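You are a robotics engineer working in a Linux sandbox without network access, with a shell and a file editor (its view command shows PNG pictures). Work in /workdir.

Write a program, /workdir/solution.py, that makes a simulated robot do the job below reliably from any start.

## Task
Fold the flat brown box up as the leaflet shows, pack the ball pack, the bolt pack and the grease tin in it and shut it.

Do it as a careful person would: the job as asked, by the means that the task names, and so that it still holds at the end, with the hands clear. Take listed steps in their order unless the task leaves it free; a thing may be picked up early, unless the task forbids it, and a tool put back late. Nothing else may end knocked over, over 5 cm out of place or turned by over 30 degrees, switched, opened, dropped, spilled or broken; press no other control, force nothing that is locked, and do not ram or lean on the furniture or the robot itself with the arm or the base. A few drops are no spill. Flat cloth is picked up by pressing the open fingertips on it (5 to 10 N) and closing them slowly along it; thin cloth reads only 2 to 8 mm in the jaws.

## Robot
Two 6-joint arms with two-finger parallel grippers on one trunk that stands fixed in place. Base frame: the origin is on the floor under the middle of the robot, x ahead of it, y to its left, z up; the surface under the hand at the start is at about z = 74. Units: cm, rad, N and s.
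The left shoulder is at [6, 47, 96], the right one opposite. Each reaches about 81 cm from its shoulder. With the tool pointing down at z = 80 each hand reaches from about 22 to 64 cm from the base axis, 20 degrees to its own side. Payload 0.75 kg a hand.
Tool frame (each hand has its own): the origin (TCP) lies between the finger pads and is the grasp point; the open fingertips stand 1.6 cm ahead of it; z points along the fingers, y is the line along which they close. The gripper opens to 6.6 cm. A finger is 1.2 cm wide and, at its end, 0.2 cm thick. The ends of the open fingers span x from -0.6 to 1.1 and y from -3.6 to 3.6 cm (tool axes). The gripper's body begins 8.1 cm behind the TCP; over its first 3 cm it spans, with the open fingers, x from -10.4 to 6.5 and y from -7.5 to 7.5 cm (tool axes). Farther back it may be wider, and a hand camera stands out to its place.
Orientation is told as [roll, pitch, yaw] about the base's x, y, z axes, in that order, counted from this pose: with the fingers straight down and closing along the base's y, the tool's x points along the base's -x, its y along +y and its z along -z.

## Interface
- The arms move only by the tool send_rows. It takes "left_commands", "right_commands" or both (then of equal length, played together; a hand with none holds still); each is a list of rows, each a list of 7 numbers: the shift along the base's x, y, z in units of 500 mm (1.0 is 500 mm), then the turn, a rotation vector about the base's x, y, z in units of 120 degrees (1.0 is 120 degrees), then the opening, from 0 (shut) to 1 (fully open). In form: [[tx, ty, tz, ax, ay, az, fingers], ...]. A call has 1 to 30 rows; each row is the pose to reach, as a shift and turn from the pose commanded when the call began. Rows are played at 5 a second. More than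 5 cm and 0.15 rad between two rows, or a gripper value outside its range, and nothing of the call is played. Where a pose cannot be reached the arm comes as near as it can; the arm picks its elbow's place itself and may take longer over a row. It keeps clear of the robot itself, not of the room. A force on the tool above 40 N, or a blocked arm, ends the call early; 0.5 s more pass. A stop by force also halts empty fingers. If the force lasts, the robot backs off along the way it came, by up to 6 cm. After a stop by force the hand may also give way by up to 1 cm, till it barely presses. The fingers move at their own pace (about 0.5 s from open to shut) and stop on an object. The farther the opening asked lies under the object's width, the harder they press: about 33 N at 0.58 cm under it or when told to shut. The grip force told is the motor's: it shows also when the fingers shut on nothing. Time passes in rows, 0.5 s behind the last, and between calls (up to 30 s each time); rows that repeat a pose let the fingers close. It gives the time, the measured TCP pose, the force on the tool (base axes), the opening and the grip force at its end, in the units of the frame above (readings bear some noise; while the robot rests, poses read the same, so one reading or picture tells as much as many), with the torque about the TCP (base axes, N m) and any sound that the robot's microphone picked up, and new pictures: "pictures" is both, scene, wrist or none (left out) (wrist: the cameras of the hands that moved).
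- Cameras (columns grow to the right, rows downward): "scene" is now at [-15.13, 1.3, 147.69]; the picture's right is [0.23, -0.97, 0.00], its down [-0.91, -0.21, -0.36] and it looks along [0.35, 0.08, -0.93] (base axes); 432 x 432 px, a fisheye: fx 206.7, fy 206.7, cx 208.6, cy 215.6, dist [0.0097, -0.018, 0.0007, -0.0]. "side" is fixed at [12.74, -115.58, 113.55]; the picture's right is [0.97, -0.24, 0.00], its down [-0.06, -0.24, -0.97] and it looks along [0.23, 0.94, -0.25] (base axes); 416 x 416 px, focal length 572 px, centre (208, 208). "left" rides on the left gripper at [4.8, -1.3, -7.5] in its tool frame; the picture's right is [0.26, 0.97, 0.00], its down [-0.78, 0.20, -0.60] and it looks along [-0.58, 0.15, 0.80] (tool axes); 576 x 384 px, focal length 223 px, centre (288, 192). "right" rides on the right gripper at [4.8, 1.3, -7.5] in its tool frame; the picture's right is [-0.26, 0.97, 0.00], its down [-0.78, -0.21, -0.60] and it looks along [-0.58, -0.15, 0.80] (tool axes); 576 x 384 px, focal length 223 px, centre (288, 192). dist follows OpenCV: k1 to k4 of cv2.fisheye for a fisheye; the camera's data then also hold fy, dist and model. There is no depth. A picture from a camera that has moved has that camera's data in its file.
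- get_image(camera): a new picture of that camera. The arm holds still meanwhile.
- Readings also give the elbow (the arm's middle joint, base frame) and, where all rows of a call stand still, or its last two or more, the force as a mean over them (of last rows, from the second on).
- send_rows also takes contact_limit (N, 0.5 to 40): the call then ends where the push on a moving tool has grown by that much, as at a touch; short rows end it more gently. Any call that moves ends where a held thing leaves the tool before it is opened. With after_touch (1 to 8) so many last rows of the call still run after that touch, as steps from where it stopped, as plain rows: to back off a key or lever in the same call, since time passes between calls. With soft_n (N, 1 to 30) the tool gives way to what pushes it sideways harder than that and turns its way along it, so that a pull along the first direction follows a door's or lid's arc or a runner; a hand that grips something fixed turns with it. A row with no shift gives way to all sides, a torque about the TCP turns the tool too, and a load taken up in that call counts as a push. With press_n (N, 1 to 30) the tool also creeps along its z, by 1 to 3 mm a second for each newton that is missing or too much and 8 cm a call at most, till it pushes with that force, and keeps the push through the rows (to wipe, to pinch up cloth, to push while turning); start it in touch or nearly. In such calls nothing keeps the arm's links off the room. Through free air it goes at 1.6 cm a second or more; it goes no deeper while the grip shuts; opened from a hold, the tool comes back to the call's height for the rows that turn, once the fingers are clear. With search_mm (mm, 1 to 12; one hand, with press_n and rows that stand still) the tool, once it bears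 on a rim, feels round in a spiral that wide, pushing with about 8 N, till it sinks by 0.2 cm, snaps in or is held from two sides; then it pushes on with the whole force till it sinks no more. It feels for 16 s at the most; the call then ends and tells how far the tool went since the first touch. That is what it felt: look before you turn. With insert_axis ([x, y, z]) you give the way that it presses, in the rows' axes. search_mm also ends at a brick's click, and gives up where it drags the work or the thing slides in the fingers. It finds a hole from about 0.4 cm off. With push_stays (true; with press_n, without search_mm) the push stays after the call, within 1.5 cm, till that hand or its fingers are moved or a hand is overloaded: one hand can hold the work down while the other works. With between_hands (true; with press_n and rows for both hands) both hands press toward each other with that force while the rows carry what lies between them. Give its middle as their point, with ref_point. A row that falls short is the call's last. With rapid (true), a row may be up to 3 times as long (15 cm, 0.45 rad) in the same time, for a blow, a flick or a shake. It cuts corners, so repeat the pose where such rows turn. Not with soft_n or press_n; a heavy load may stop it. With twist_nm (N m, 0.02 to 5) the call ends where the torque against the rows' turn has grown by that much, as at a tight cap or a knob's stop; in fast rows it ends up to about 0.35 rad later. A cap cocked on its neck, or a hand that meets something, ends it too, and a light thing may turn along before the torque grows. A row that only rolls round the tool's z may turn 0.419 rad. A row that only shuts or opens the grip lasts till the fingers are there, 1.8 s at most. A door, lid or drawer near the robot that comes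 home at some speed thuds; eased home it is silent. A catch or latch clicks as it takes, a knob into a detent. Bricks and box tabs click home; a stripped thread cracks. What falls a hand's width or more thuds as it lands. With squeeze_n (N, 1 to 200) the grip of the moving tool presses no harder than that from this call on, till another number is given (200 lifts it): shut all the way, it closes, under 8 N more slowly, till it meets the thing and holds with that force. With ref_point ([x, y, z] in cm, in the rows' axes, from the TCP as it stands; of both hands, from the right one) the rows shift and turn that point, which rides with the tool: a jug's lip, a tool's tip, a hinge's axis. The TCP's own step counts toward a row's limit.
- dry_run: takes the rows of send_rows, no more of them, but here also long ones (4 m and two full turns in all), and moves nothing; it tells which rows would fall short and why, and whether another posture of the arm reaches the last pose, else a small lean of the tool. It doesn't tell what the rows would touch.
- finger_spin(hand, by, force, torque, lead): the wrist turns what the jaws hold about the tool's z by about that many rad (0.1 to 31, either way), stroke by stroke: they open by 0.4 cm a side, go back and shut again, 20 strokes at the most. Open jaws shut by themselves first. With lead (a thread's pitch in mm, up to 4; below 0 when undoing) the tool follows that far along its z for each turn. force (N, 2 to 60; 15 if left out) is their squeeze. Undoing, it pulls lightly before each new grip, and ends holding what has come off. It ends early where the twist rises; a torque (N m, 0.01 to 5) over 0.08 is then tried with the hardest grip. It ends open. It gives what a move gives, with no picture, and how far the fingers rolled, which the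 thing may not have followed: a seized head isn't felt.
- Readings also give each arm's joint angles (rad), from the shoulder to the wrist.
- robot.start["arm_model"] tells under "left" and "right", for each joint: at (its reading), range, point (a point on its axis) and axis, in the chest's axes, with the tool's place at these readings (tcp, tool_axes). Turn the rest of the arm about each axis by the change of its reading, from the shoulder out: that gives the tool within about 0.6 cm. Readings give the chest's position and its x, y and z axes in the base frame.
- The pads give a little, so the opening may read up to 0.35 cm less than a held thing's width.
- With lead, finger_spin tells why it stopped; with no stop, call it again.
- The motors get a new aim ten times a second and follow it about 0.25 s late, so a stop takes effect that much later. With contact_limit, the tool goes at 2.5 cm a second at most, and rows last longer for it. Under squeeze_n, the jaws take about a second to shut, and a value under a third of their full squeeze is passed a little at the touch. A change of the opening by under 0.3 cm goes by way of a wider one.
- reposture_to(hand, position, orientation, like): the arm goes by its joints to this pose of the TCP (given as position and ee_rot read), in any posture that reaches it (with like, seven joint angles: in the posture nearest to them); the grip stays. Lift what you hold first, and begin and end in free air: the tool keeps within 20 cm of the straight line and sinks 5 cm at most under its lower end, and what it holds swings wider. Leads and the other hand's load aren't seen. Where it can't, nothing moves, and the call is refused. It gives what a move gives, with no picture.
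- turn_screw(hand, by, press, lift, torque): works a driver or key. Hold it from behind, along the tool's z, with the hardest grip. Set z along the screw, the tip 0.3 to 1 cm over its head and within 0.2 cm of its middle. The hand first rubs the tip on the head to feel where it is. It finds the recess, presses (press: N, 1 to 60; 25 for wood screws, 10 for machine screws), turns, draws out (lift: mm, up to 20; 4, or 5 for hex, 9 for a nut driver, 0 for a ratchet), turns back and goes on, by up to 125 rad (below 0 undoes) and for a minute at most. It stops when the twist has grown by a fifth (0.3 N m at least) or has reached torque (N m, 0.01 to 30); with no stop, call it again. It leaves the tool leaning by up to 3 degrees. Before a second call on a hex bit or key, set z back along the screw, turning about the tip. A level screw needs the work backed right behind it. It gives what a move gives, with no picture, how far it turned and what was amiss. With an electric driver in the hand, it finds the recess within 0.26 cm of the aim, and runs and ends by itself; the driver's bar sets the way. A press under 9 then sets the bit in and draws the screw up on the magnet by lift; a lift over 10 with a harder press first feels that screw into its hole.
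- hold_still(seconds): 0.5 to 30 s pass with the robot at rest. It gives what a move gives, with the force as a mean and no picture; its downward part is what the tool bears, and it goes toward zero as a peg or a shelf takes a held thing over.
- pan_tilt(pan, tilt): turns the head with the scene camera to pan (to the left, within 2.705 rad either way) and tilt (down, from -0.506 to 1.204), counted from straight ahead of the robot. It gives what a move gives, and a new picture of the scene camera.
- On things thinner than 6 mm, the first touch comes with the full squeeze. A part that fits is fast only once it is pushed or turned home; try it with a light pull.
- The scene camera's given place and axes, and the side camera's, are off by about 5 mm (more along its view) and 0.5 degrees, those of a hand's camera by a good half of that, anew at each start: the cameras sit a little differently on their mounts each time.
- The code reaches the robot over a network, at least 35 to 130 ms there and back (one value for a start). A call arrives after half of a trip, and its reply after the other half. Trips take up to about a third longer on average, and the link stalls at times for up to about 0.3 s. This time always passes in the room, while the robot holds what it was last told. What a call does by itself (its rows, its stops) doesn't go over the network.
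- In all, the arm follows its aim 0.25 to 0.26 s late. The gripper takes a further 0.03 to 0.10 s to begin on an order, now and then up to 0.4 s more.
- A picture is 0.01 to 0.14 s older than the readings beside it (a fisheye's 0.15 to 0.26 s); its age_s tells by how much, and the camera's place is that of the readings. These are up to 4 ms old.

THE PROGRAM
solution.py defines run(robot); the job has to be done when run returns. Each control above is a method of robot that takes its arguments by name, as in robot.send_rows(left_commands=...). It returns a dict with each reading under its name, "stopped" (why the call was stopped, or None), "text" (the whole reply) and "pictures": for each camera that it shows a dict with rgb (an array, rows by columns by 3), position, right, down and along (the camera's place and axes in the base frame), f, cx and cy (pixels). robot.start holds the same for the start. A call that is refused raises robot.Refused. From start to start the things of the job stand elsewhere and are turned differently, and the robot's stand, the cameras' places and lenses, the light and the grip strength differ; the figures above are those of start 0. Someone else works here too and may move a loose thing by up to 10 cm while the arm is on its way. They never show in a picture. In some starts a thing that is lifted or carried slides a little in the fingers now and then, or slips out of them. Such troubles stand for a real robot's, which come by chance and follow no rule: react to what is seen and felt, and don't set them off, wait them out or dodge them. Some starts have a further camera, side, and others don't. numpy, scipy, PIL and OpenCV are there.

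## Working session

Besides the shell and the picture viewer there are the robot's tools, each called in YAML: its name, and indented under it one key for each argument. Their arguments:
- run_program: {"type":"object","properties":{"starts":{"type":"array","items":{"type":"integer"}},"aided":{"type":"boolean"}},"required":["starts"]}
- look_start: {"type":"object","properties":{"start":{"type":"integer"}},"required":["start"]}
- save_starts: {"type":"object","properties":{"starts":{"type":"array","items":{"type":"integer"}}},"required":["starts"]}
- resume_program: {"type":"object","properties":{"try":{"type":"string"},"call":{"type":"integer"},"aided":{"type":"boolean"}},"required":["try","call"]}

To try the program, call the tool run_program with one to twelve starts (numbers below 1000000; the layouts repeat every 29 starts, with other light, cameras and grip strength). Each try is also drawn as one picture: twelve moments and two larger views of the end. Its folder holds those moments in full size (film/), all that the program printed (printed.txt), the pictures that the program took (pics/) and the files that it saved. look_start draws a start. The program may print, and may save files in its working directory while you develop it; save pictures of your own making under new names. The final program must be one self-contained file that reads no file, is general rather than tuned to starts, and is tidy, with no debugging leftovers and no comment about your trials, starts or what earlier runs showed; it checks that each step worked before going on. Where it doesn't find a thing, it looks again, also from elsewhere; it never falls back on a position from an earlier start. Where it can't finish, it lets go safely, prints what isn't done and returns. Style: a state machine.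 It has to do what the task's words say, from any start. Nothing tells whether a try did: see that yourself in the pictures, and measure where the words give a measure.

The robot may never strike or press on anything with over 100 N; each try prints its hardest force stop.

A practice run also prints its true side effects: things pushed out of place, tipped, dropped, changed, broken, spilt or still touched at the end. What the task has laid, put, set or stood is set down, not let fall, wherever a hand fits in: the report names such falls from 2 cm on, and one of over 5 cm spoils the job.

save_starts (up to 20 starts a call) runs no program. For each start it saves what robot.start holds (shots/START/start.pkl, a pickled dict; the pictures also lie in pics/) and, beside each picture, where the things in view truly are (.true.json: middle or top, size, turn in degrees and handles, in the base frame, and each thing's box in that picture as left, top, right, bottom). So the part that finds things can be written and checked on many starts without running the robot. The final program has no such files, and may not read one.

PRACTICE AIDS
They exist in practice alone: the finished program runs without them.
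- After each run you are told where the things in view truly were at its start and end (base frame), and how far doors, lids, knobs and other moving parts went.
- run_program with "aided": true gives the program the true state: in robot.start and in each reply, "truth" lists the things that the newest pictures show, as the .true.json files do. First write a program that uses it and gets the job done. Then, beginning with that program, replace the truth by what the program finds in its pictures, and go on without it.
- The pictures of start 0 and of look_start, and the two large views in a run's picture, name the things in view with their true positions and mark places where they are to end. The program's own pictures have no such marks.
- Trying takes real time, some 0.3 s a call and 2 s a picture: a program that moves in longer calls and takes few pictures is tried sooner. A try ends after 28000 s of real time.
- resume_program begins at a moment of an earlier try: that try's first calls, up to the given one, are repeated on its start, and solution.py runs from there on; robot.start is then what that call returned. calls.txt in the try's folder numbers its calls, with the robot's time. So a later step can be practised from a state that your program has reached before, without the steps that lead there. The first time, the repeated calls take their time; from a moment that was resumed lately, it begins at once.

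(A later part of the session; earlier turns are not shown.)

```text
truly, parts that move: flat brown box front wall turns from 90 (shut) to 0 (open) degrees: -0 at the start, -0.1 to 90.5 on the way, 89.5 at the end; flat brown box wall top turns from 90 (shut) to 0 (open) degrees: -0 at the start, -0.3 to 97.5 on the way, 88.6 at the end; flat brown box right side turns from 90 (shut) to 0 (open) degrees: -0 at the start, -0 to 153.3 on the way, 89.5 at the end; flat brown box right front ear turns from 90 (shut) to 0 (open) degrees: -0 at the start, -53.7 to 144.8 on the way, 89.6 at the end; flat brown box inner wall turns from 90 (shut) to 0 (open) degrees: -0 at the start, -0 to 108.7 on the way, 90.6 at the end; flat brown box left side turns from 90 (shut) to 0 (open) degrees: -0 at the start, -0 to 158 on the way, 89.5 at the end; flat brown box left front ear turns from 90 (shut) to 0 (open) degrees: -0 at the start, -68.7 to 146 on the way, 89.6 at the end; flat brown box back wall turns from 90 (shut) to 0 (open) degrees: -0 at the start, -1.4 to 90.5 on the way, 90.4 at the end
The box is folded, packed and shut.

start 9: the program ran to its end; ended at 819 s after 463 calls; force stops 0; side effects: none; picture: runs/053_start9/film.png
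truly, at the start (base frame, cm): flat brown box middle [38.0, -3.5, 74.1], turned 160.0 degrees; ball pack middle [28.5, 35.3, 75.0], turned 146.0 degrees; flat brown box inside top [37.9, -3.6, 74.3], turned 160.0 degrees; bolt pack middle [51.1, 26.3, 75.0], turned 105.0 degrees; grease tin middle [29.0, 19.8, 75.0], turned -34.0 degrees; flat brown box right side middle [27.3, 0.4, 74.1], turned to -0.0 degrees (shut 90.0, open 0.0); flat brown box right front ear middle [31.0, 10.5, 74.1], turned to -0.0 degrees (shut 90.0, open 0.0); flat brown box right back ear middle [23.7, -9.7, 74.1], turned to 0.0 degrees (shut 90.0, open 0.0); flat brown box front wall middle [41.7, 6.7, 74.1], turned to -0.0 degrees (shut 90.0, open 0.0); flat brown box wall top middle [42.7, 9.5, 74.1], turned to -0.0 degrees (shut 90.0, open 0.0); flat brown box back wall middle [34.3, -13.6, 74.1], turned to -0.0 degrees (shut 90.0, open 0.0); flat brown box inner wall middle [43.7, 12.3, 74.1], turned to -0.0 degrees (shut 90.0, open 0.0); flat brown box left side middle [48.6, -7.3, 74.1], turned to -0.0 degrees (shut 90.0, open 0.0); flat brown box left front ear middle [52.3, 2.8, 74.1], turned to -0.0 degrees (shut 90.0, open 0.0); flat brown box right lid wing middle [21.0, -20.1, 74.1], turned to 0.0 degrees (shut 90.0, open 0.0); flat brown box left back ear middle [44.9, -17.4, 74.1], turned to 0.0 degrees (shut 90.0, open 0.0)
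truly, at the end (base frame, cm): flat brown box middle [38.7, -4.7, 74.1], turned -170.0 degrees; ball pack middle [35.2, -2.0, 75.3], turned 101.0 degrees; flat brown box inside top [38.7, -4.9, 74.3], turned -170.0 degrees; bolt pack middle [41.3, -1.3, 75.3], turned 99.0 degrees; grease tin middle [39.3, -8.0, 75.3], turned -26.0 degrees; flat brown box wall top middle [37.3, 3.0, 79.5], turned to 89.2 degrees (shut 90.0, open 0.0); flat brown box back wall middle [40.1, -12.7, 76.8], turned to 90.4 degrees (shut 90.0, open 0.0); flat brown box front wall middle [37.2, 3.4, 76.8], turned to 89.5 degrees (shut 90.0, open 0.0); flat brown box left front ear middle [42.9, 4.0, 76.8], turned to 89.6 degrees (shut 90.0, open 0.0); flat brown box inner wall middle [37.4, 2.7, 76.8], turned to 90.1 degrees (shut 90.0, open 0.0); flat brown box lid flap middle [37.4, 2.3, 76.6], turned to 88.2 degrees (shut 90.0, open 0.0); flat brown box right front ear middle [31.7, 2.0, 76.8], turned to 89.6 degrees (shut 90.0, open 0.0); flat brown box left back ear middle [45.7, -11.4, 76.8], turned to 90.0 degrees (shut 90.0, open 0.0); flat brown box lid middle [38.8, -5.2, 79.1], turned to 92.0 degrees (shut 90.0, open 0.0); stapler arm middle [68.5, -39.1, 78.1], turned to -0.0 degrees (shut 0.0, open 9.0); flat brown box right side middle [30.2, -6.2, 76.8], turned to 89.5 degrees (shut 90.0, open 0.0)
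truly, parts that move: flat brown box right side turns from 90 (shut) to 0 (open) degrees: -0 at the start, -0 to 154 on the way, 89.5 at the end; flat brown box right front ear turns from 90 (shut) to 0 (open) degrees: -0 at the start, -55.9 to 144.7 on the way, 89.6 at the end; flat brown box right back ear turns from 90 (shut) to 0 (open) degrees: 0 at the start, -55.8 to 144.8 on the way, 89.8 at the end; flat brown box front wall turns from 90 (shut) to 0 (open) degrees: -0 at the start, -0.1 to 90.5 on the way, 89.5 at the end; flat brown box wall top turns from 90 (shut) to 0 (open) degrees: -0 at the start, -1.4 to 97.2 on the way, 89.2 at the end; flat brown box back wall turns from 90 (shut) to 0 (open) degrees: -0 at the start, -1.1 to 90.5 on the way, 90.4 at the end; flat brown box inner wall turns from 90 (shut) to 0 (open) degrees: -0 at the start, -0.5 to 103.1 on the way, 90.1 at the end; flat brown box left side turns from 90 (shut) to 0 (open) degrees: -0 at the start, -0 to 158.3 on the way, 89.5 at the end
The box is folded, packed and shut.

start 0: the program ran to its end; ended at 774 s after 420 calls; force stops 0; side effects: none; picture: runs/053_start0/film.png
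truly, at the start (base frame, cm): flat brown box middle [39.0, -2.7, 74.1], turned 152.0 degrees; ball pack middle [36.6, 17.8, 75.0], turned -179.0 degrees; flat brown box inside top [38.9, -2.8, 74.3], turned 152.0 degrees; bolt pack middle [42.8, 33.5, 75.0], turned -44.0 degrees; grease tin middle [50.2, 20.5, 75.0], turned -164.0 degrees; flat brown box back wall middle [33.9, -12.2, 74.1], turned to -0.0 degrees (shut 90.0, open 0.0); flat brown box right back ear middle [24.0, -6.9, 74.1], turned to 0.0 degrees (shut 90.0, open 0.0); flat brown box right side middle [29.0, 2.6, 74.1], turned to -0.0 degrees (shut 90.0, open 0.0); flat brown box left back ear middle [44.0, -17.5, 74.1], turned to 0.0 degrees (shut 90.0, open 0.0); flat brown box lid middle [29.1, -21.3, 74.1], turned to -0.0 degrees (shut 90.0, open 0.0); flat brown box left side middle [49.0, -8.0, 74.1], turned to -0.0 degrees (shut 90.0, open 0.0); flat brown box right lid wing middle [19.9, -16.8, 74.1], turned to 0.0 degrees (shut 90.0, open 0.0); flat brown box left lid wing middle [38.0, -26.4, 74.1], turned to 0.0 degrees (shut 90.0, open 0.0); flat brown box front wall middle [44.1, 6.9, 74.1], turned to -0.0 degrees (shut 90.0, open 0.0); flat brown box right front ear middle [34.1, 12.1, 74.1], turned to -0.0 degrees (shut 90.0, open 0.0); flat brown box wall top middle [45.5, 9.5, 74.1], turned to -0.0 degrees (shut 90.0, open 0.0)
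truly, at the end (base frame, cm): flat brown box middle [38.8, -3.4, 74.1], turned -175.0 degrees; ball pack middle [35.9, -0.6, 75.3], turned 93.0 degrees; flat brown box inside top [38.8, -3.5, 74.3], turned -175.0 degrees; bolt pack middle [41.6, -0.2, 75.3], turned -86.0 degrees; grease tin middle [39.1, -7.1, 75.3], turned -160.0 degrees; flat brown box wall top middle [38.2, 4.5, 79.5], turned to 86.7 degrees (shut 90.0, open 0.0); flat brown box front wall middle [38.1, 4.8, 76.8], turned to 89.5 degrees (shut 90.0, open 0.0); flat brown box inner wall middle [38.2, 4.1, 76.9], turned to 92.5 degrees (shut 90.0, open 0.0); flat brown box left front ear middle [43.9, 4.9, 76.8], turned to 89.6 degrees (shut 90.0, open 0.0); flat brown box right front ear middle [32.4, 4.0, 76.8], turned to 89.6 degrees (shut 90.0, open 0.0); flat brown box lid flap middle [38.2, 3.7, 76.6], turned to 88.2 degrees (shut 90.0, open 0.0); flat brown box right back ear middle [33.7, -11.6, 76.8], turned to 90.0 degrees (shut 90.0, open 0.0); flat brown box back wall middle [39.5, -11.5, 76.8], turned to 90.5 degrees (shut 90.0, open 0.0); flat brown box left back ear middle [45.1, -10.7, 76.8], turned to 90.0 degrees (shut 90.0, open 0.0); flat brown box lid middle [38.8, -3.8, 79.1], turned to 92.0 degrees (shut 90.0, open 0.0); flat brown box left lid wing middle [47.1, -2.9, 77.1], turned to 88.1 degrees (shut 90.0, open 0.0)
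truly, parts that move: flat brown box back wall turns from 90 (shut) to 0 (open) degrees: -0 at the start, -0.8 to 90.5 on the way, 90.5 at the end; flat brown box right back ear turns from 90 (shut) to 0 (open) degrees: 0 at the start, -51.7 to 145 on the way, 90 at the end; flat brown box right side turns from 90 (shut) to 0 (open) degrees: -0 at the start, -0 to 152.8 on the way, 89.6 at the end; flat brown box left back ear turns from 90 (shut) to 0 (open) degrees: 0 at the start, -66.5 to 146.2 on the way, 90 at the end; flat brown box lid turns from 90 (shut) to 0 (open) degrees: -0 at the start, -1 to 92 on the way, 92 at the end; flat brown box left side turns from 90 (shut) to 0 (open) degrees: -0 at the start, -0 to 158.2 on the way, 89.8 at the end; flat brown box right lid wing turns from 90 (shut) to 0 (open) degrees: 0 at the start, 0 to 116.3 on the way, 88 at the end; flat brown box left lid wing turns from 90 (shut) to 0 (open) degrees: 0 at the start, 0 to 114.4 on the way, 88.1 at the end
The box is folded, packed and shut.

start 1: the program ran to its end; ended at 794 s after 434 calls; force stops 0; side effects: none; picture: runs/053_start1/film.png
truly, at the start (base frame, cm): flat brown box middle [38.9, -7.2, 74.1], turned 154.0 degrees; ball pack middle [30.5, 18.0, 75.0], turned -75.0 degrees; flat brown box inside top [38.8, -7.3, 74.3], turned 154.0 degrees; bolt pack middle [45.0, 20.7, 75.0], turned -58.0 degrees; grease tin middle [60.4, 14.5, 75.0], turned -17.0 degrees; flat brown box right back ear middle [24.0, -11.8, 74.1], turned to 0.0 degrees (shut 90.0, open 0.0); flat brown box right side middle [28.7, -2.2, 74.1], turned to -0.0 degrees (shut 90.0, open 0.0); flat brown box back wall middle [34.1, -16.9, 74.1],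 turned to -0.0 degrees (shut 90.0, open 0.0); flat brown box right front ear middle [33.5, 7.5, 74.1], turned to -0.0 degrees (shut 90.0, open 0.0); flat brown box right lid wing middle [20.2, -21.9, 74.1], turned to 0.0 degrees (shut 90.0, open 0.0); flat brown box lid middle [29.6, -26.1, 74.1], turned to 0.0 degrees (shut 90.0, open 0.0); flat brown box inner wall middle [46.3, 7.9, 74.1], turned to -0.0 degrees (shut 90.0, open 0.0); flat brown box wall top middle [45.0, 5.2, 74.1], turned to -0.0 degrees (shut 90.0, open 0.0); flat brown box front wall middle [43.7, 2.6, 74.1], turned to -0.0 degrees (shut 90.0, open 0.0); flat brown box left back ear middle [44.3, -21.8, 74.1], turned to 0.0 degrees (shut 90.0, open 0.0); flat brown box left side middle [49.1, -12.1, 74.1], turned to -0.0 degrees (shut 90.0, open 0.0)
truly, at the end (base frame, cm): flat brown box middle [38.7, -3.8, 74.1], turned -175.0 degrees; ball pack middle [35.6, -1.0, 75.3], turned -85.0 degrees; flat brown box inside top [38.7, -3.9, 74.3], turned -175.0 degrees; bolt pack middle [41.6, -0.7, 75.3], turned -86.0 degrees; grease tin middle [39.1, -7.1, 75.3], turned -44.0 degrees; flat brown box wall top middle [38.0, 4.0, 79.5], turned to 85.9 degrees (shut 90.0, open 0.0); flat brown box front wall middle [38.0, 4.4, 76.8], turned to 89.5 degrees (shut 90.0, open 0.0); flat brown box inner wall middle [38.1, 3.7, 76.9], turned to 93.3 degrees (shut 90.0, open 0.0); flat brown box left front ear middle [43.7, 4.5, 76.8], turned to 89.6 degrees (shut 90.0, open 0.0); flat brown box right back ear middle [33.6, -12.0, 76.8], turned to 90.2 degrees (shut 90.0, open 0.0); flat brown box lid flap middle [38.1, 3.3, 76.6], turned to 88.3 degrees (shut 90.0, open 0.0); flat brown box right front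 ear middle [32.3, 3.6, 76.8], turned to 89.6 degrees (shut 90.0, open 0.0); flat brown box back wall middle [39.3, -11.9, 76.8], turned to 90.5 degrees (shut 90.0, open 0.0); flat brown box left back ear middle [45.0, -11.1, 76.8], turned to 90.0 degrees (shut 90.0, open 0.0); flat brown box lid middle [38.7, -4.2, 79.1], turned to 92.0 degrees (shut 90.0, open 0.0); flat brown box right lid wing middle [30.4, -4.7, 77.1], turned to 88.0 degrees (shut 90.0, open 0.0)
truly, parts that move: flat brown box right back ear turns from 90 (shut) to 0 (open) degrees: 0 at the start, -50.7 to 145.4 on the way, 90.2 at the end; flat brown box right side turns from 90 (shut) to 0 (open) degrees: -0 at the start, -0 to 152.5 on the way, 89.5 at the end; flat brown box back wall turns from 90 (shut) to 0 (open) degrees: -0 at the start, -0.3 to 90.5 on the way, 90.5 at the end; flat brown box right front ear turns from 90 (shut) to 0 (open) degrees: -0 at the start, -50.8 to 144.9 on the way, 89.6 at the end; flat brown box right lid wing turns from 90 (shut) to 0 (open) degrees: 0 at the start, 0 to 115.6 on the way, 88 at the end; flat brown box lid turns from 90 (shut) to 0 (open) degrees: 0 at the start, -0.9 to 92 on the way, 92 at the end; flat brown box inner wall turns from 90 (shut) to 0 (open) degrees: -0 at the start, -0 to 109.6 on the way, 93.3 at the end; flat brown box wall top turns from 90 (shut) to 0 (open) degrees: -0 at the start, -0.3 to 91.2 on the way, 85.9 at the end
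The box is folded, packed and shut.

start 2: the program ran to its end; ended at 785 s after 430 calls; force stops 0; side effects: none; picture: runs/053_start2/film.png
truly, at the start (base frame, cm): flat brown box middle [40.1, -5.7, 74.1], turned -174.0 degrees; ball pack middle [46.1, 25.2, 75.0], turned -84.0 degrees; flat brown box inside top [40.1, -5.9, 74.3], turned -174.0 degrees; bolt pack middle [58.5, 23.0, 75.0], turned -61.0 degrees; grease tin middle [33.4, 19.5, 75.0], turned -3.0 degrees; flat brown box right side middle [28.9, -6.8, 74.1], turned to -0.0 degrees (shut 90.0, open 0.0); flat brown box right front ear middle [27.8, 3.9, 74.1], turned to -0.0 degrees (shut 90.0, open 0.0); flat brown box right back ear middle [29.9, -17.5, 74.1], turned to 0.0 degrees (shut 90.0, open 0.0); flat brown box front wall middle [39.1, 5.1, 74.1], turned to -0.0 degrees (shut 90.0, open 0.0); flat brown box back wall middle [41.2, -16.5, 74.1], turned to -0.0 degrees (shut 90.0, open 0.0); flat brown box wall top middle [38.8, 8.1, 74.1], turned to -0.0 degrees (shut 90.0, open 0.0); flat brown box inner wall middle [38.5, 11.0, 74.1], turned to -0.0 degrees (shut 90.0, open 0.0); flat brown box right lid wing middle [32.1, -28.1, 74.1], turned to 0.0 degrees (shut 90.0, open 0.0); flat brown box left side middle [51.4, -4.6, 74.1], turned to -0.0 degrees (shut 90.0, open 0.0); flat brown box lid middle [42.2, -26.7, 74.1], turned to 0.0 degrees (shut 90.0, open 0.0); flat brown box left front ear middle [50.3, 6.1, 74.1], turned to -0.0 degrees (shut 90.0, open 0.0)
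truly, at the end (base frame, cm): flat brown box middle [38.5, -3.9, 74.1], turned -174.0 degrees; ball pack middle [35.1, -1.4, 75.3], turned -84.0 degrees; flat brown box inside top [38.5, -4.1, 74.3], turned -174.0 degrees; bolt pack middle [41.2, -0.7, 75.3], turned -86.0 degrees; grease tin middle [38.7, -7.2, 75.3], turned 1.0 degrees; flat brown box wall top middle [37.7, 3.9, 79.5], turned to 88.1 degrees (shut 90.0, open 0.0); flat brown box front wall middle [37.7, 4.2, 76.8], turned to 89.5 degrees (shut 90.0, open 0.0); flat brown box right back ear middle [33.5, -12.3, 76.8], turned to 90.0 degrees (shut 90.0, open 0.0); flat brown box back wall middle [39.3, -12.0, 76.8], turned to 90.4 degrees (shut 90.0, open 0.0); flat brown box inner wall middle [37.7, 3.5, 76.9], turned to 91.1 degrees (shut 90.0, open 0.0); flat brown box left front ear middle [43.4, 4.4, 76.8], turned to 89.6 degrees (shut 90.0, open 0.0); flat brown box right front ear middle [32.0, 3.3, 76.8], turned to 89.6 degrees (shut 90.0, open 0.0); flat brown box lid flap middle [37.8, 3.2, 76.6], turned to 88.2 degrees (shut 90.0, open 0.0); flat brown box left back ear middle [44.9, -11.1, 76.8], turned to 90.0 degrees (shut 90.0, open 0.0); flat brown box lid middle [38.5, -4.4, 79.1], turned to 92.0 degrees (shut 90.0, open 0.0); flat brown box right lid wing middle [30.3, -4.9, 77.1], turned to 88.0 degrees (shut 90.0, open 0.0)
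truly, parts that move: flat brown box right side turns from 90 (shut) to 0 (open) degrees: -0 at the start, -0 to 153.2 on the way, 89.5 at the end; flat brown box right front ear turns from 90 (shut) to 0 (open) degrees: -0 at the start, -53.3 to 145.4 on the way, 89.6 at the end; flat brown box right back ear turns from 90 (shut) to 0 (open) degrees: 0 at the start, -53.2 to 144.8 on the way, 90 at the end; flat brown box front wall turns from 90 (shut) to 0 (open) degrees: -0 at the start, -0.1 to 90.5 on the way, 89.5 at the end; flat brown box back wall turns from 90 (shut) to 0 (open) degrees: -0 at the start, -1.6 to 90.5 on the way, 90.4 at the end; flat brown box wall top turns from 90 (shut) to 0 (open) degrees: -0 at the start, -0.3 to 96.8 on the way, 88.1 at the end; flat brown box inner wall turns from 90 (shut) to 0 (open) degrees: -0 at the start, -0 to 108.4 on the way, 91.1 at the end; flat brown box right lid wing turns from 90 (shut) to 0 (open) degrees: 0 at the start, 0 to 114.5 on the way, 88 at the end
The box is folded, packed and shut.

start 3: the program ran to its end; ended at 813 s after 441 calls; force stops 0; side effects: none; picture: runs/053_start3/film.png
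truly, at the start (base frame, cm): flat brown box middle [40.8, -5.9, 74.1], turned 158.0 degrees; ball pack middle [30.8, 17.8, 75.0], turned -58.0 degrees; flat brown box inside top [40.7, -6.1, 74.3], turned 158.0 degrees; bolt pack middle [51.4, 17.1, 75.0], turned 53.0 degrees; grease tin middle [49.5, 25.8, 75.0], turned 107.0 degrees; flat brown box right back ear middle [26.3, -11.6, 74.1], turned to 0.0 degrees (shut 90.0, open 0.0); flat brown box right side middle [30.3, -1.6, 74.1], turned to -0.0 degrees (shut 90.0, open 0.0); flat brown box back wall middle [36.7, -15.9, 74.1], turned to -0.0 degrees (shut 90.0, open 0.0); flat brown box right lid wing middle [23.2, -21.9, 74.1], turned to 0.0 degrees (shut 90.0, open 0.0); flat brown box right front ear middle [34.4, 8.3, 74.1], turned to -0.0 degrees (shut 90.0, open 0.0); flat brown box lid middle [32.8, -25.5, 74.1], turned to -0.0 degrees (shut 90.0, open 0.0); flat brown box front wall middle [44.9, 4.1, 74.1], turned to -0.0 degrees (shut 90.0, open 0.0); flat brown box inner wall middle [47.2, 9.6, 74.1], turned to -0.0 degrees (shut 90.0, open 0.0); flat brown box wall top middle [46.1, 6.9, 74.1], turned to -0.0 degrees (shut 90.0, open 0.0); flat brown box left back ear middle [47.2, -20.1, 74.1], turned to 0.0 degrees (shut 90.0, open 0.0); flat brown box left side middle [51.3, -10.2, 74.1], turned to -0.0 degrees (shut 90.0, open 0.0)
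truly, at the end (base frame, cm): flat brown box middle [38.2, -3.3, 74.1], turned -172.0 degrees; ball pack middle [35.1, -0.7, 75.3], turned -84.0 degrees; flat brown box inside top [38.3, -3.4, 74.3], turned -172.0 degrees; bolt pack middle [40.9, 0.1, 75.3], turned -83.0 degrees; grease tin middle [39.0, -6.7, 75.3], turned 114.0 degrees; flat brown box wall top middle [37.2, 4.5, 79.5], turned to 89.0 degrees (shut 90.0, open 0.0); flat brown box front wall middle [37.1, 4.9, 76.8], turned to 89.5 degrees (shut 90.0, open 0.0); flat brown box left front ear middle [42.8, 5.3, 76.8], turned to 89.6 degrees (shut 90.0, open 0.0); flat brown box right back ear middle [33.6, -11.8, 76.8], turned to 90.1 degrees (shut 90.0, open 0.0); flat brown box inner wall middle [37.2, 4.1, 76.8], turned to 90.2 degrees (shut 90.0, open 0.0); flat brown box back wall middle [39.4, -11.3, 76.8], turned to 90.4 degrees (shut 90.0, open 0.0); flat brown box lid flap middle [37.3, 3.8, 76.6], turned to 88.2 degrees (shut 90.0, open 0.0); flat brown box right front ear middle [31.5, 3.7, 76.8], turned to 89.6 degrees (shut 90.0, open 0.0); flat brown box left back ear middle [45.0, -10.2, 76.8], turned to 90.0 degrees (shut 90.0, open 0.0); flat brown box lid middle [38.3, -3.7, 79.1], turned to 92.0 degrees (shut 90.0, open 0.0); flat brown box right lid wing middle [30.1, -4.6, 77.1], turned to 88.0 degrees (shut 90.0, open 0.0)
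truly, parts that move: flat brown box right back ear turns from 90 (shut) to 0 (open) degrees: 0 at the start, -48.9 to 144.4 on the way, 90.1 at the end; flat brown box right side turns from 90 (shut) to 0 (open) degrees: -0 at the start, -0 to 151.9 on the way, 89.5 at the end; flat brown box back wall turns from 90 (shut) to 0 (open) degrees: -0 at the start, -0.7 to 90.5 on the way, 90.4 at the end; flat brown box right lid wing turns from 90 (shut) to 0 (open) degrees: 0 at the start, 0 to 116.6 on the way, 88 at the end; flat brown box right front ear turns from 90 (shut) to 0 (open) degrees: -0 at the start, -48.9 to 143.9 on the way, 89.6 at the end; flat brown box lid turns from 90 (shut) to 0 (open) degrees: -0 at the start, -0.9 to 92 on the way, 92 at the end; flat brown box front wall turns from 90 (shut) to 0 (open) degrees: -0 at the start, -0.9 to 90.5 on the way, 89.5 at the end; flat brown box inner wall turns from 90 (shut) to 0 (open) degrees: -0 at the start, -0 to 109.8 on the way, 90.2 at the end
The box is folded, packed and shut.

start 4: the program ran to its end; ended at 814 s after 431 calls; force stops 0; side effects: none; picture: runs/053_start4/film.png
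truly, at the start (base frame, cm): flat brown box middle [36.9, -10.9, 74.1], turned 172.0 degrees; ball pack middle [32.3, 12.2, 75.0], turned -5.0 degrees; flat brown box inside top [36.8, -11.1, 74.3], turned 172.0 degrees; bolt pack middle [45.7, 21.0, 75.0], turned -79.0 degrees; grease tin middle [52.1, 8.6, 75.0], turned 5.0 degrees; flat brown box inner wall middle [39.2, 5.7, 74.1], turned to -0.0 degrees (shut 90.0, open 0.0); flat brown box wall top middle [38.8, 2.8, 74.1], turned to -0.0 degrees (shut 90.0, open 0.0); flat brown box back wall middle [35.4, -21.6, 74.1], turned to -0.0 degrees (shut 90.0, open 0.0); flat brown box right side middle [25.7, -9.3, 74.1], turned to -0.0 degrees (shut 90.0, open 0.0); flat brown box right back ear middle [24.2, -20.0, 74.1], turned to 0.0 degrees (shut 90.0, open 0.0); flat brown box front wall middle [38.4, -0.2, 74.1], turned to -0.0 degrees (shut 90.0, open 0.0); flat brown box right front ear middle [27.2, 1.3, 74.1], turned to -0.0 degrees (shut 90.0, open 0.0); flat brown box left side middle [48.1, -12.4, 74.1], turned to -0.0 degrees (shut 90.0, open 0.0); flat brown box left back ear middle [46.6, -23.1, 74.1], turned to 0.0 degrees (shut 90.0, open 0.0); flat brown box lid middle [33.9, -31.8, 74.1], turned to 0.0 degrees (shut 90.0, open 0.0); flat brown box left front ear middle [49.5, -1.8, 74.1], turned to -0.0 degrees (shut 90.0, open 0.0)
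truly, at the end (base frame, cm): flat brown box middle [38.7, -3.2, 74.1], turned -174.0 degrees; ball pack middle [35.2, -0.5, 75.3], turned -84.0 degrees; flat brown box inside top [38.7, -3.4, 74.3], turned -174.0 degrees; bolt pack middle [41.6, -0.1, 75.3], turned -86.0 degrees; grease tin middle [38.9, -6.5, 75.3], turned -5.0 degrees; flat brown box wall top middle [37.8, 4.6, 79.5], turned to 89.2 degrees (shut 90.0, open 0.0); flat brown box front wall middle [37.8, 4.9, 76.8], turned to 89.5 degrees (shut 90.0, open 0.0); flat brown box left front ear middle [43.5, 5.2, 76.8], turned to 89.6 degrees (shut 90.0, open 0.0); flat brown box inner wall middle [37.9, 4.2, 76.8], turned to 90.0 degrees (shut 90.0, open 0.0); flat brown box right back ear middle [33.8, -11.6, 76.8], turned to 90.0 degrees (shut 90.0, open 0.0); flat brown box lid flap middle [37.9, 3.9, 76.6], turned to 88.3 degrees (shut 90.0, open 0.0); flat brown box back wall middle [39.5, -11.3, 76.8], turned to 90.4 degrees (shut 90.0, open 0.0); flat brown box right front ear middle [32.1, 4.0, 76.8], turned to 89.6 degrees (shut 90.0, open 0.0); flat brown box left back ear middle [45.2, -10.4, 76.8], turned to 90.0 degrees (shut 90.0, open 0.0); leaflet middle [64.9, -19.0, 87.3], turned -90.0 degrees; masking tape middle [67.0, 24.0, 75.2], turned -90.0 degrees
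truly, parts that move: flat brown box inner wall turns from 90 (shut) to 0 (open) degrees: -0 at the start, -0 to 107.6 on the way, 90 at the end; flat brown box wall top turns from 90 (shut) to 0 (open) degrees: -0 at the start, -0.3 to 96.8 on the way, 89.2 at the end; flat brown box back wall turns from 90 (shut) to 0 (open) degrees: -0 at the start, -2.4 to 90.5 on the way, 90.4 at the end; flat brown box right side turns from 90 (shut) to 0 (open) degrees: -0 at the start, -0 to 152.8 on the way, 89.6 at the end; flat brown box right back ear turns from 90 (shut) to 0 (open) degrees: 0 at the start, -52 to 145 on the way, 90 at the end; flat brown box front wall turns from 90 (shut) to 0 (open) degrees: -0 at the start, -0.1 to 90.5 on the way, 89.5 at the end; flat brown box right front ear turns from 90 (shut) to 0 (open) degrees: -0 at the start, -52.1 to 145.3 on the way, 89.6 at the end; flat brown box left side turns from 90 (shut) to 0 (open) degrees: -0 at the start, -0 to 158.5 on the way, 89.8 at the end
The box is folded, packed and shut.

start 7: the program ran to its end; ended at 799 s after 423 calls; force stops 0; side effects: none; picture: runs/053_start7/film.png
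truly, at the start (base frame, cm): flat brown box middle [44.0, -11.6, 74.1], turned -177.0 degrees; ball pack middle [36.9, 14.0, 75.0], turned -167.0 degrees; flat brown box inside top [44.0, -11.7, 74.3], turned -177.0 degrees; bolt pack middle [49.2, 21.2, 75.0], turned 132.0 degrees; grease tin middle [59.3, 20.9, 75.0], turned 164.0 degrees; flat brown box right side middle [32.7, -12.1, 74.1], turned to 0.0 degrees (shut 90.0, open 0.0); flat brown box right front ear middle [32.1, -1.4, 74.1], turned to -0.0 degrees (shut 90.0, open 0.0); flat brown box front wall middle [43.4, -0.8, 74.1], turned to -0.0 degrees (shut 90.0, open 0.0); flat brown box right back ear middle [33.2, -22.9, 74.1], turned to 0.0 degrees (shut 90.0, open 0.0); flat brown box wall top middle [43.3, 2.2, 74.1], turned to -0.0 degrees (shut 90.0, open 0.0); flat brown box inner wall middle [43.1, 5.2, 74.1], turned to -0.0 degrees (shut 90.0, open 0.0); flat brown box back wall middle [44.5, -22.4, 74.1], turned to -0.0 degrees (shut 90.0, open 0.0); flat brown box left side middle [55.3, -11.0, 74.1], turned to -0.0 degrees (shut 90.0, open 0.0); flat brown box left front ear middle [54.7, -0.3, 74.1], turned to -0.0 degrees (shut 90.0, open 0.0); flat brown box right lid wing middle [34.8, -33.5, 74.1], turned to 0.0 degrees (shut 90.0, open 0.0); flat brown box left back ear middle [55.8, -21.7, 74.1], turned to 0.0 degrees (shut 90.0, open 0.0)
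truly, at the end (base frame, cm): flat brown box middle [38.9, -3.6, 74.1], turned -175.0 degrees; ball pack middle [35.6, -0.9, 75.3], turned 95.0 degrees; flat brown box inside top [38.9, -3.7, 74.3], turned -175.0 degrees; bolt pack middle [41.8, -0.5, 75.3], turned -85.0 degrees; grease tin middle [39.3, -6.8, 75.3], turned 122.0 degrees; flat brown box wall top middle [38.1, 4.3, 79.5], turned to 89.0 degrees (shut 90.0, open 0.0); flat brown box front wall middle [38.1, 4.6, 76.8], turned to 89.5 degrees (shut 90.0, open 0.0); flat brown box right back ear middle [33.9, -11.9, 76.8], turned to 90.0 degrees (shut 90.0, open 0.0); flat brown box back wall middle [39.6, -11.7, 76.8], turned to 90.4 degrees (shut 90.0, open 0.0); flat brown box inner wall middle [38.2, 3.9, 76.8], turned to 90.2 degrees (shut 90.0, open 0.0); flat brown box left front ear middle [43.8, 4.8, 76.8], turned to 89.6 degrees (shut 90.0, open 0.0); flat brown box right front ear middle [32.4, 3.7, 76.8], turned to 89.6 degrees (shut 90.0, open 0.0); flat brown box lid flap middle [38.2, 3.5, 76.6], turned to 88.3 degrees (shut 90.0, open 0.0); flat brown box left back ear middle [45.3, -10.8, 76.8], turned to 90.0 degrees (shut 90.0, open 0.0); flat brown box lid middle [38.9, -4.0, 79.1], turned to 92.0 degrees (shut 90.0, open 0.0); flat brown box right lid wing middle [30.6, -4.5, 77.1], turned to 88.0 degrees (shut 90.0, open 0.0)
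truly, parts that move: flat brown box right side turns from 90 (shut) to 0 (open) degrees: 0 at the start, -0.3 to 153.4 on the way, 89.6 at the end; flat brown box right front ear turns from 90 (shut) to 0 (open) degrees: -0 at the start, -54 to 144.7 on the way, 89.6 at the end; flat brown box front wall turns from 90 (shut) to 0 (open) degrees: -0 at the start, -2.7 to 90.5 on the way, 89.5 at the end; flat brown box right back ear turns from 90 (shut) to 0 (open) degrees: 0 at the start, -53.9 to 145 on the way, 90 at the end; flat brown box wall top turns from 90 (shut) to 0 (open) degrees: -0 at the start, -0.3 to 96.4 on the way, 89 at the end; flat brown box inner wall turns from 90 (shut) to 0 (open) degrees: -0 at the start, -0 to 109.1 on the way, 90.2 at the end; flat brown box back wall turns from 90 (shut) to 0 (open) degrees: -0 at the start, -1.5 to 90.5 on the way, 90.4 at the end; flat brown box left side turns from 90 (shut) to 0 (open) degrees: -0 at the start, -0 to 157.8 on the way, 89.8 at the end
The box is folded, packed and shut.

start 8: the program ran to its end; ended at 812 s after 452 calls; force stops 0; side effects: none; picture: runs/053_start8/film.png
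truly, at the start (base frame, cm): flat brown box middle [36.0, -15.1, 74.1], turned 176.0 degrees; ball pack middle [28.0, 9.9, 75.0], turned -86.0 degrees; flat brown box inside top [36.0, -15.3, 74.3], turned 176.0 degrees; bolt pack middle [44.8, 10.4, 75.0], turned -20.0 degrees; grease tin middle [55.1, 8.5, 75.0], turned -89.0 degrees; flat brown box back wall middle [35.3, -25.9, 74.1], turned to -0.0 degrees (shut 90.0, open 0.0); flat brown box inner wall middle [37.1, 1.6, 74.1], turned to -0.0 degrees (shut 90.0, open 0.0); flat brown box left side middle [47.3, -15.9, 74.1], turned to -0.0 degrees (shut 90.0, open 0.0); flat brown box left back ear middle [46.5, -26.6, 74.1], turned to 0.0 degrees (shut 90.0, open 0.0); flat brown box wall top middle [36.9, -1.3, 74.1], turned to -0.0 degrees (shut 90.0, open 0.0); flat brown box right side middle [24.7, -14.4, 74.1], turned to -0.0 degrees (shut 90.0, open 0.0); flat brown box right back ear middle [24.0, -25.1, 74.1], turned to 0.0 degrees (shut 90.0, open 0.0); flat brown box front wall middle [36.7, -4.3, 74.1], turned to -0.0 degrees (shut 90.0, open 0.0); flat brown box lid middle [34.6, -36.2, 74.1], turned to 0.0 degrees (shut 90.0, open 0.0); flat brown box left front ear middle [48.0, -5.2, 74.1], turned to -0.0 degrees (shut 90.0, open 0.0); leaflet middle [64.3, -19.5, 87.3], turned -92.0 degrees
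truly, at the end (base frame, cm): flat brown box middle [38.4, -3.8, 74.1], turned -174.0 degrees; ball pack middle [35.2, -1.0, 75.3], turned -83.0 degrees; flat brown box inside top [38.4, -3.9, 74.3], turned -174.0 degrees; bolt pack middle [41.3, -0.6, 75.3], turned -86.0 degrees; grease tin middle [38.8, -7.1, 75.3], turned -114.0 degrees; flat brown box wall top middle [37.6, 4.1, 79.5], turned to 89.7 degrees (shut 90.0, open 0.0); flat brown box front wall middle [37.6, 4.4, 76.8], turned to 89.5 degrees (shut 90.0, open 0.0); flat brown box right back ear middle [33.4, -12.1, 76.8], turned to 90.0 degrees (shut 90.0, open 0.0); flat brown box left front ear middle [43.3, 4.6, 76.8], turned to 89.6 degrees (shut 90.0, open 0.0); flat brown box inner wall middle [37.7, 3.7, 76.8], turned to 89.5 degrees (shut 90.0, open 0.0); flat brown box back wall middle [39.2, -11.9, 76.8], turned to 90.5 degrees (shut 90.0, open 0.0); flat brown box lid flap middle [37.7, 3.4, 76.6], turned to 88.2 degrees (shut 90.0, open 0.0); flat brown box right front ear middle [31.9, 3.5, 76.8], turned to 89.6 degrees (shut 90.0, open 0.0); flat brown box left back ear middle [44.8, -11.0, 76.8], turned to 90.0 degrees (shut 90.0, open 0.0); leaflet middle [64.5, -19.5, 87.3], turned -92.0 degrees; masking tape middle [67.0, 24.0, 75.2], turned -90.0 degrees
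truly, parts that move: flat brown box back wall turns from 90 (shut) to 0 (open) degrees: -0 at the start, -1.4 to 90.5 on the way, 90.5 at the end; flat brown box inner wall turns from 90 (shut) to 0 (open) degrees: -0 at the start, -0 to 102.2 on the way, 89.5 at the end; flat brown box left side turns from 90 (shut) to 0 (open) degrees: -0 at the start, -0 to 158 on the way, 90.1 at the end; flat brown box left back ear turns from 90 (shut) to 0 (open) degrees: 0 at the start, -66.6 to 145.9 on the way, 90 at the end; flat brown box wall top turns from 90 (shut) to 0 (open) degrees: -0 at the start, -0.3 to 98.1 on the way, 89.7 at the end; flat brown box right side turns from 90 (shut) to 0 (open) degrees: -0 at the start, -0 to 153.3 on the way, 89.5 at the end; flat brown box right back ear turns from 90 (shut) to 0 (open) degrees: 0 at the start, -53.4 to 145.1 on the way, 90 at the end; flat brown box front wall turns from 90 (shut) to 0 (open) degrees: -0 at the start, -0.7 to 90.5 on the way, 89.5 at the end
The box is folded, packed and shut.

start 12: the program ran to its end; ended at 749 s after 414 calls; force stops 0; side effects: none; picture: runs/053_start12/film.png
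truly, at the start (base frame, cm): flat brown box middle [43.5, -8.3, 74.1], turned 174.0 degrees; ball pack middle [31.2, 21.9, 75.0], turned -119.0 degrees; flat brown box inside top [43.5, -8.5, 74.3], turned 174.0 degrees; bolt pack middle [60.9, 26.4, 75.0], turned 112.0 degrees; grease tin middle [57.4, 13.7, 75.0], turned 44.0 degrees; flat brown box right side middle [32.3, -7.2, 74.1], turned to -0.0 degrees (shut 90.0, open 0.0); flat brown box right front ear middle [33.3, 3.5, 74.1], turned to -0.0 degrees (shut 90.0, open 0.0); flat brown box right back ear middle [31.2, -17.9, 74.1], turned to 0.0 degrees (shut 90.0, open 0.0); flat brown box front wall middle [44.6, 2.5, 74.1], turned to -0.0 degrees (shut 90.0, open 0.0); flat brown box back wall middle [42.5, -19.1, 74.1], turned to -0.0 degrees (shut 90.0, open 0.0); flat brown box wall top middle [44.9, 5.5, 74.1], turned to -0.0 degrees (shut 90.0, open 0.0); flat brown box inner wall middle [45.1, 8.4, 74.1], turned to -0.0 degrees (shut 90.0, open 0.0); flat brown box right lid wing middle [31.2, -28.7, 74.1], turned to 0.0 degrees (shut 90.0, open 0.0); flat brown box left side middle [54.8, -9.4, 74.1], turned to -0.0 degrees (shut 90.0, open 0.0); flat brown box lid middle [41.5, -29.3, 74.1], turned to 0.0 degrees (shut 90.0, open 0.0); flat brown box left front ear middle [55.8, 1.3, 74.1], turned to -0.0 degrees (shut 90.0, open 0.0)
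truly, at the end (base frame, cm): flat brown box middle [38.7, -3.6, 74.1], turned -175.0 degrees; ball pack middle [35.7, -0.9, 75.3], turned -86.0 degrees; flat brown box inside top [38.7, -3.8, 74.3], turned -175.0 degrees; bolt pack middle [41.9, -0.3, 75.3], turned 96.0 degrees; grease tin middle [39.1, -6.8, 75.3], turned -12.0 degrees; flat brown box wall top middle [38.0, 4.2, 79.5], turned to 88.8 degrees (shut 90.0, open 0.0); flat brown box front wall middle [38.0, 4.5, 76.8], turned to 89.5 degrees (shut 90.0, open 0.0); flat brown box left front ear middle [43.7, 4.7, 76.8], turned to 89.6 degrees (shut 90.0, open 0.0); flat brown box inner wall middle [38.0, 3.8, 76.9], turned to 90.4 degrees (shut 90.0, open 0.0); flat brown box right back ear middle [33.7, -11.9, 76.8], turned to 90.0 degrees (shut 90.0, open 0.0); flat brown box back wall middle [39.5, -11.7, 76.8], turned to 90.4 degrees (shut 90.0, open 0.0); flat brown box lid flap middle [38.1, 3.5, 76.6], turned to 88.3 degrees (shut 90.0, open 0.0); flat brown box right front ear middle [32.3, 3.7, 76.8], turned to 89.6 degrees (shut 90.0, open 0.0); flat brown box left back ear middle [45.1, -10.9, 76.8], turned to 90.0 degrees (shut 90.0, open 0.0); flat brown box lid middle [38.8, -4.1, 79.1], turned to 92.1 degrees (shut 90.0, open 0.0); flat brown box right lid wing middle [30.5, -4.6, 77.1], turned to 88.0 degrees (shut 90.0, open 0.0)
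truly, parts that move: flat brown box right side turns from 90 (shut) to 0 (open) degrees: -0 at the start, -0 to 152 on the way, 89.7 at the end; flat brown box right front ear turns from 90 (shut) to 0 (open) degrees: -0 at the start, -49.1 to 145.4 on the way, 89.6 at the end; flat brown box right back ear turns from 90 (shut) to 0 (open) degrees: 0 at the start, -49.1 to 145.1 on the way, 90 at the end; flat brown box front wall turns from 90 (shut) to 0 (open) degrees: -0 at the start, -0.7 to 90.5 on the way, 89.5 at the end; flat brown box back wall turns from 90 (shut) to 0 (open) degrees: -0 at the start, -1.1 to 90.5 on the way, 90.4 at the end; flat brown box wall top turns from 90 (shut) to 0 (open) degrees: -0 at the start, -0.3 to 97.7 on the way, 88.8 at the end; flat brown box inner wall turns from 90 (shut) to 0 (open) degrees: -0 at the start, -0 to 109.3 on the way, 90.4 at the end; flat brown box right lid wing turns from 90 (shut) to 0 (open) degrees: 0 at the start, 0 to 113.9 on the way, 88 at the end
The box is folded, packed and shut.
```

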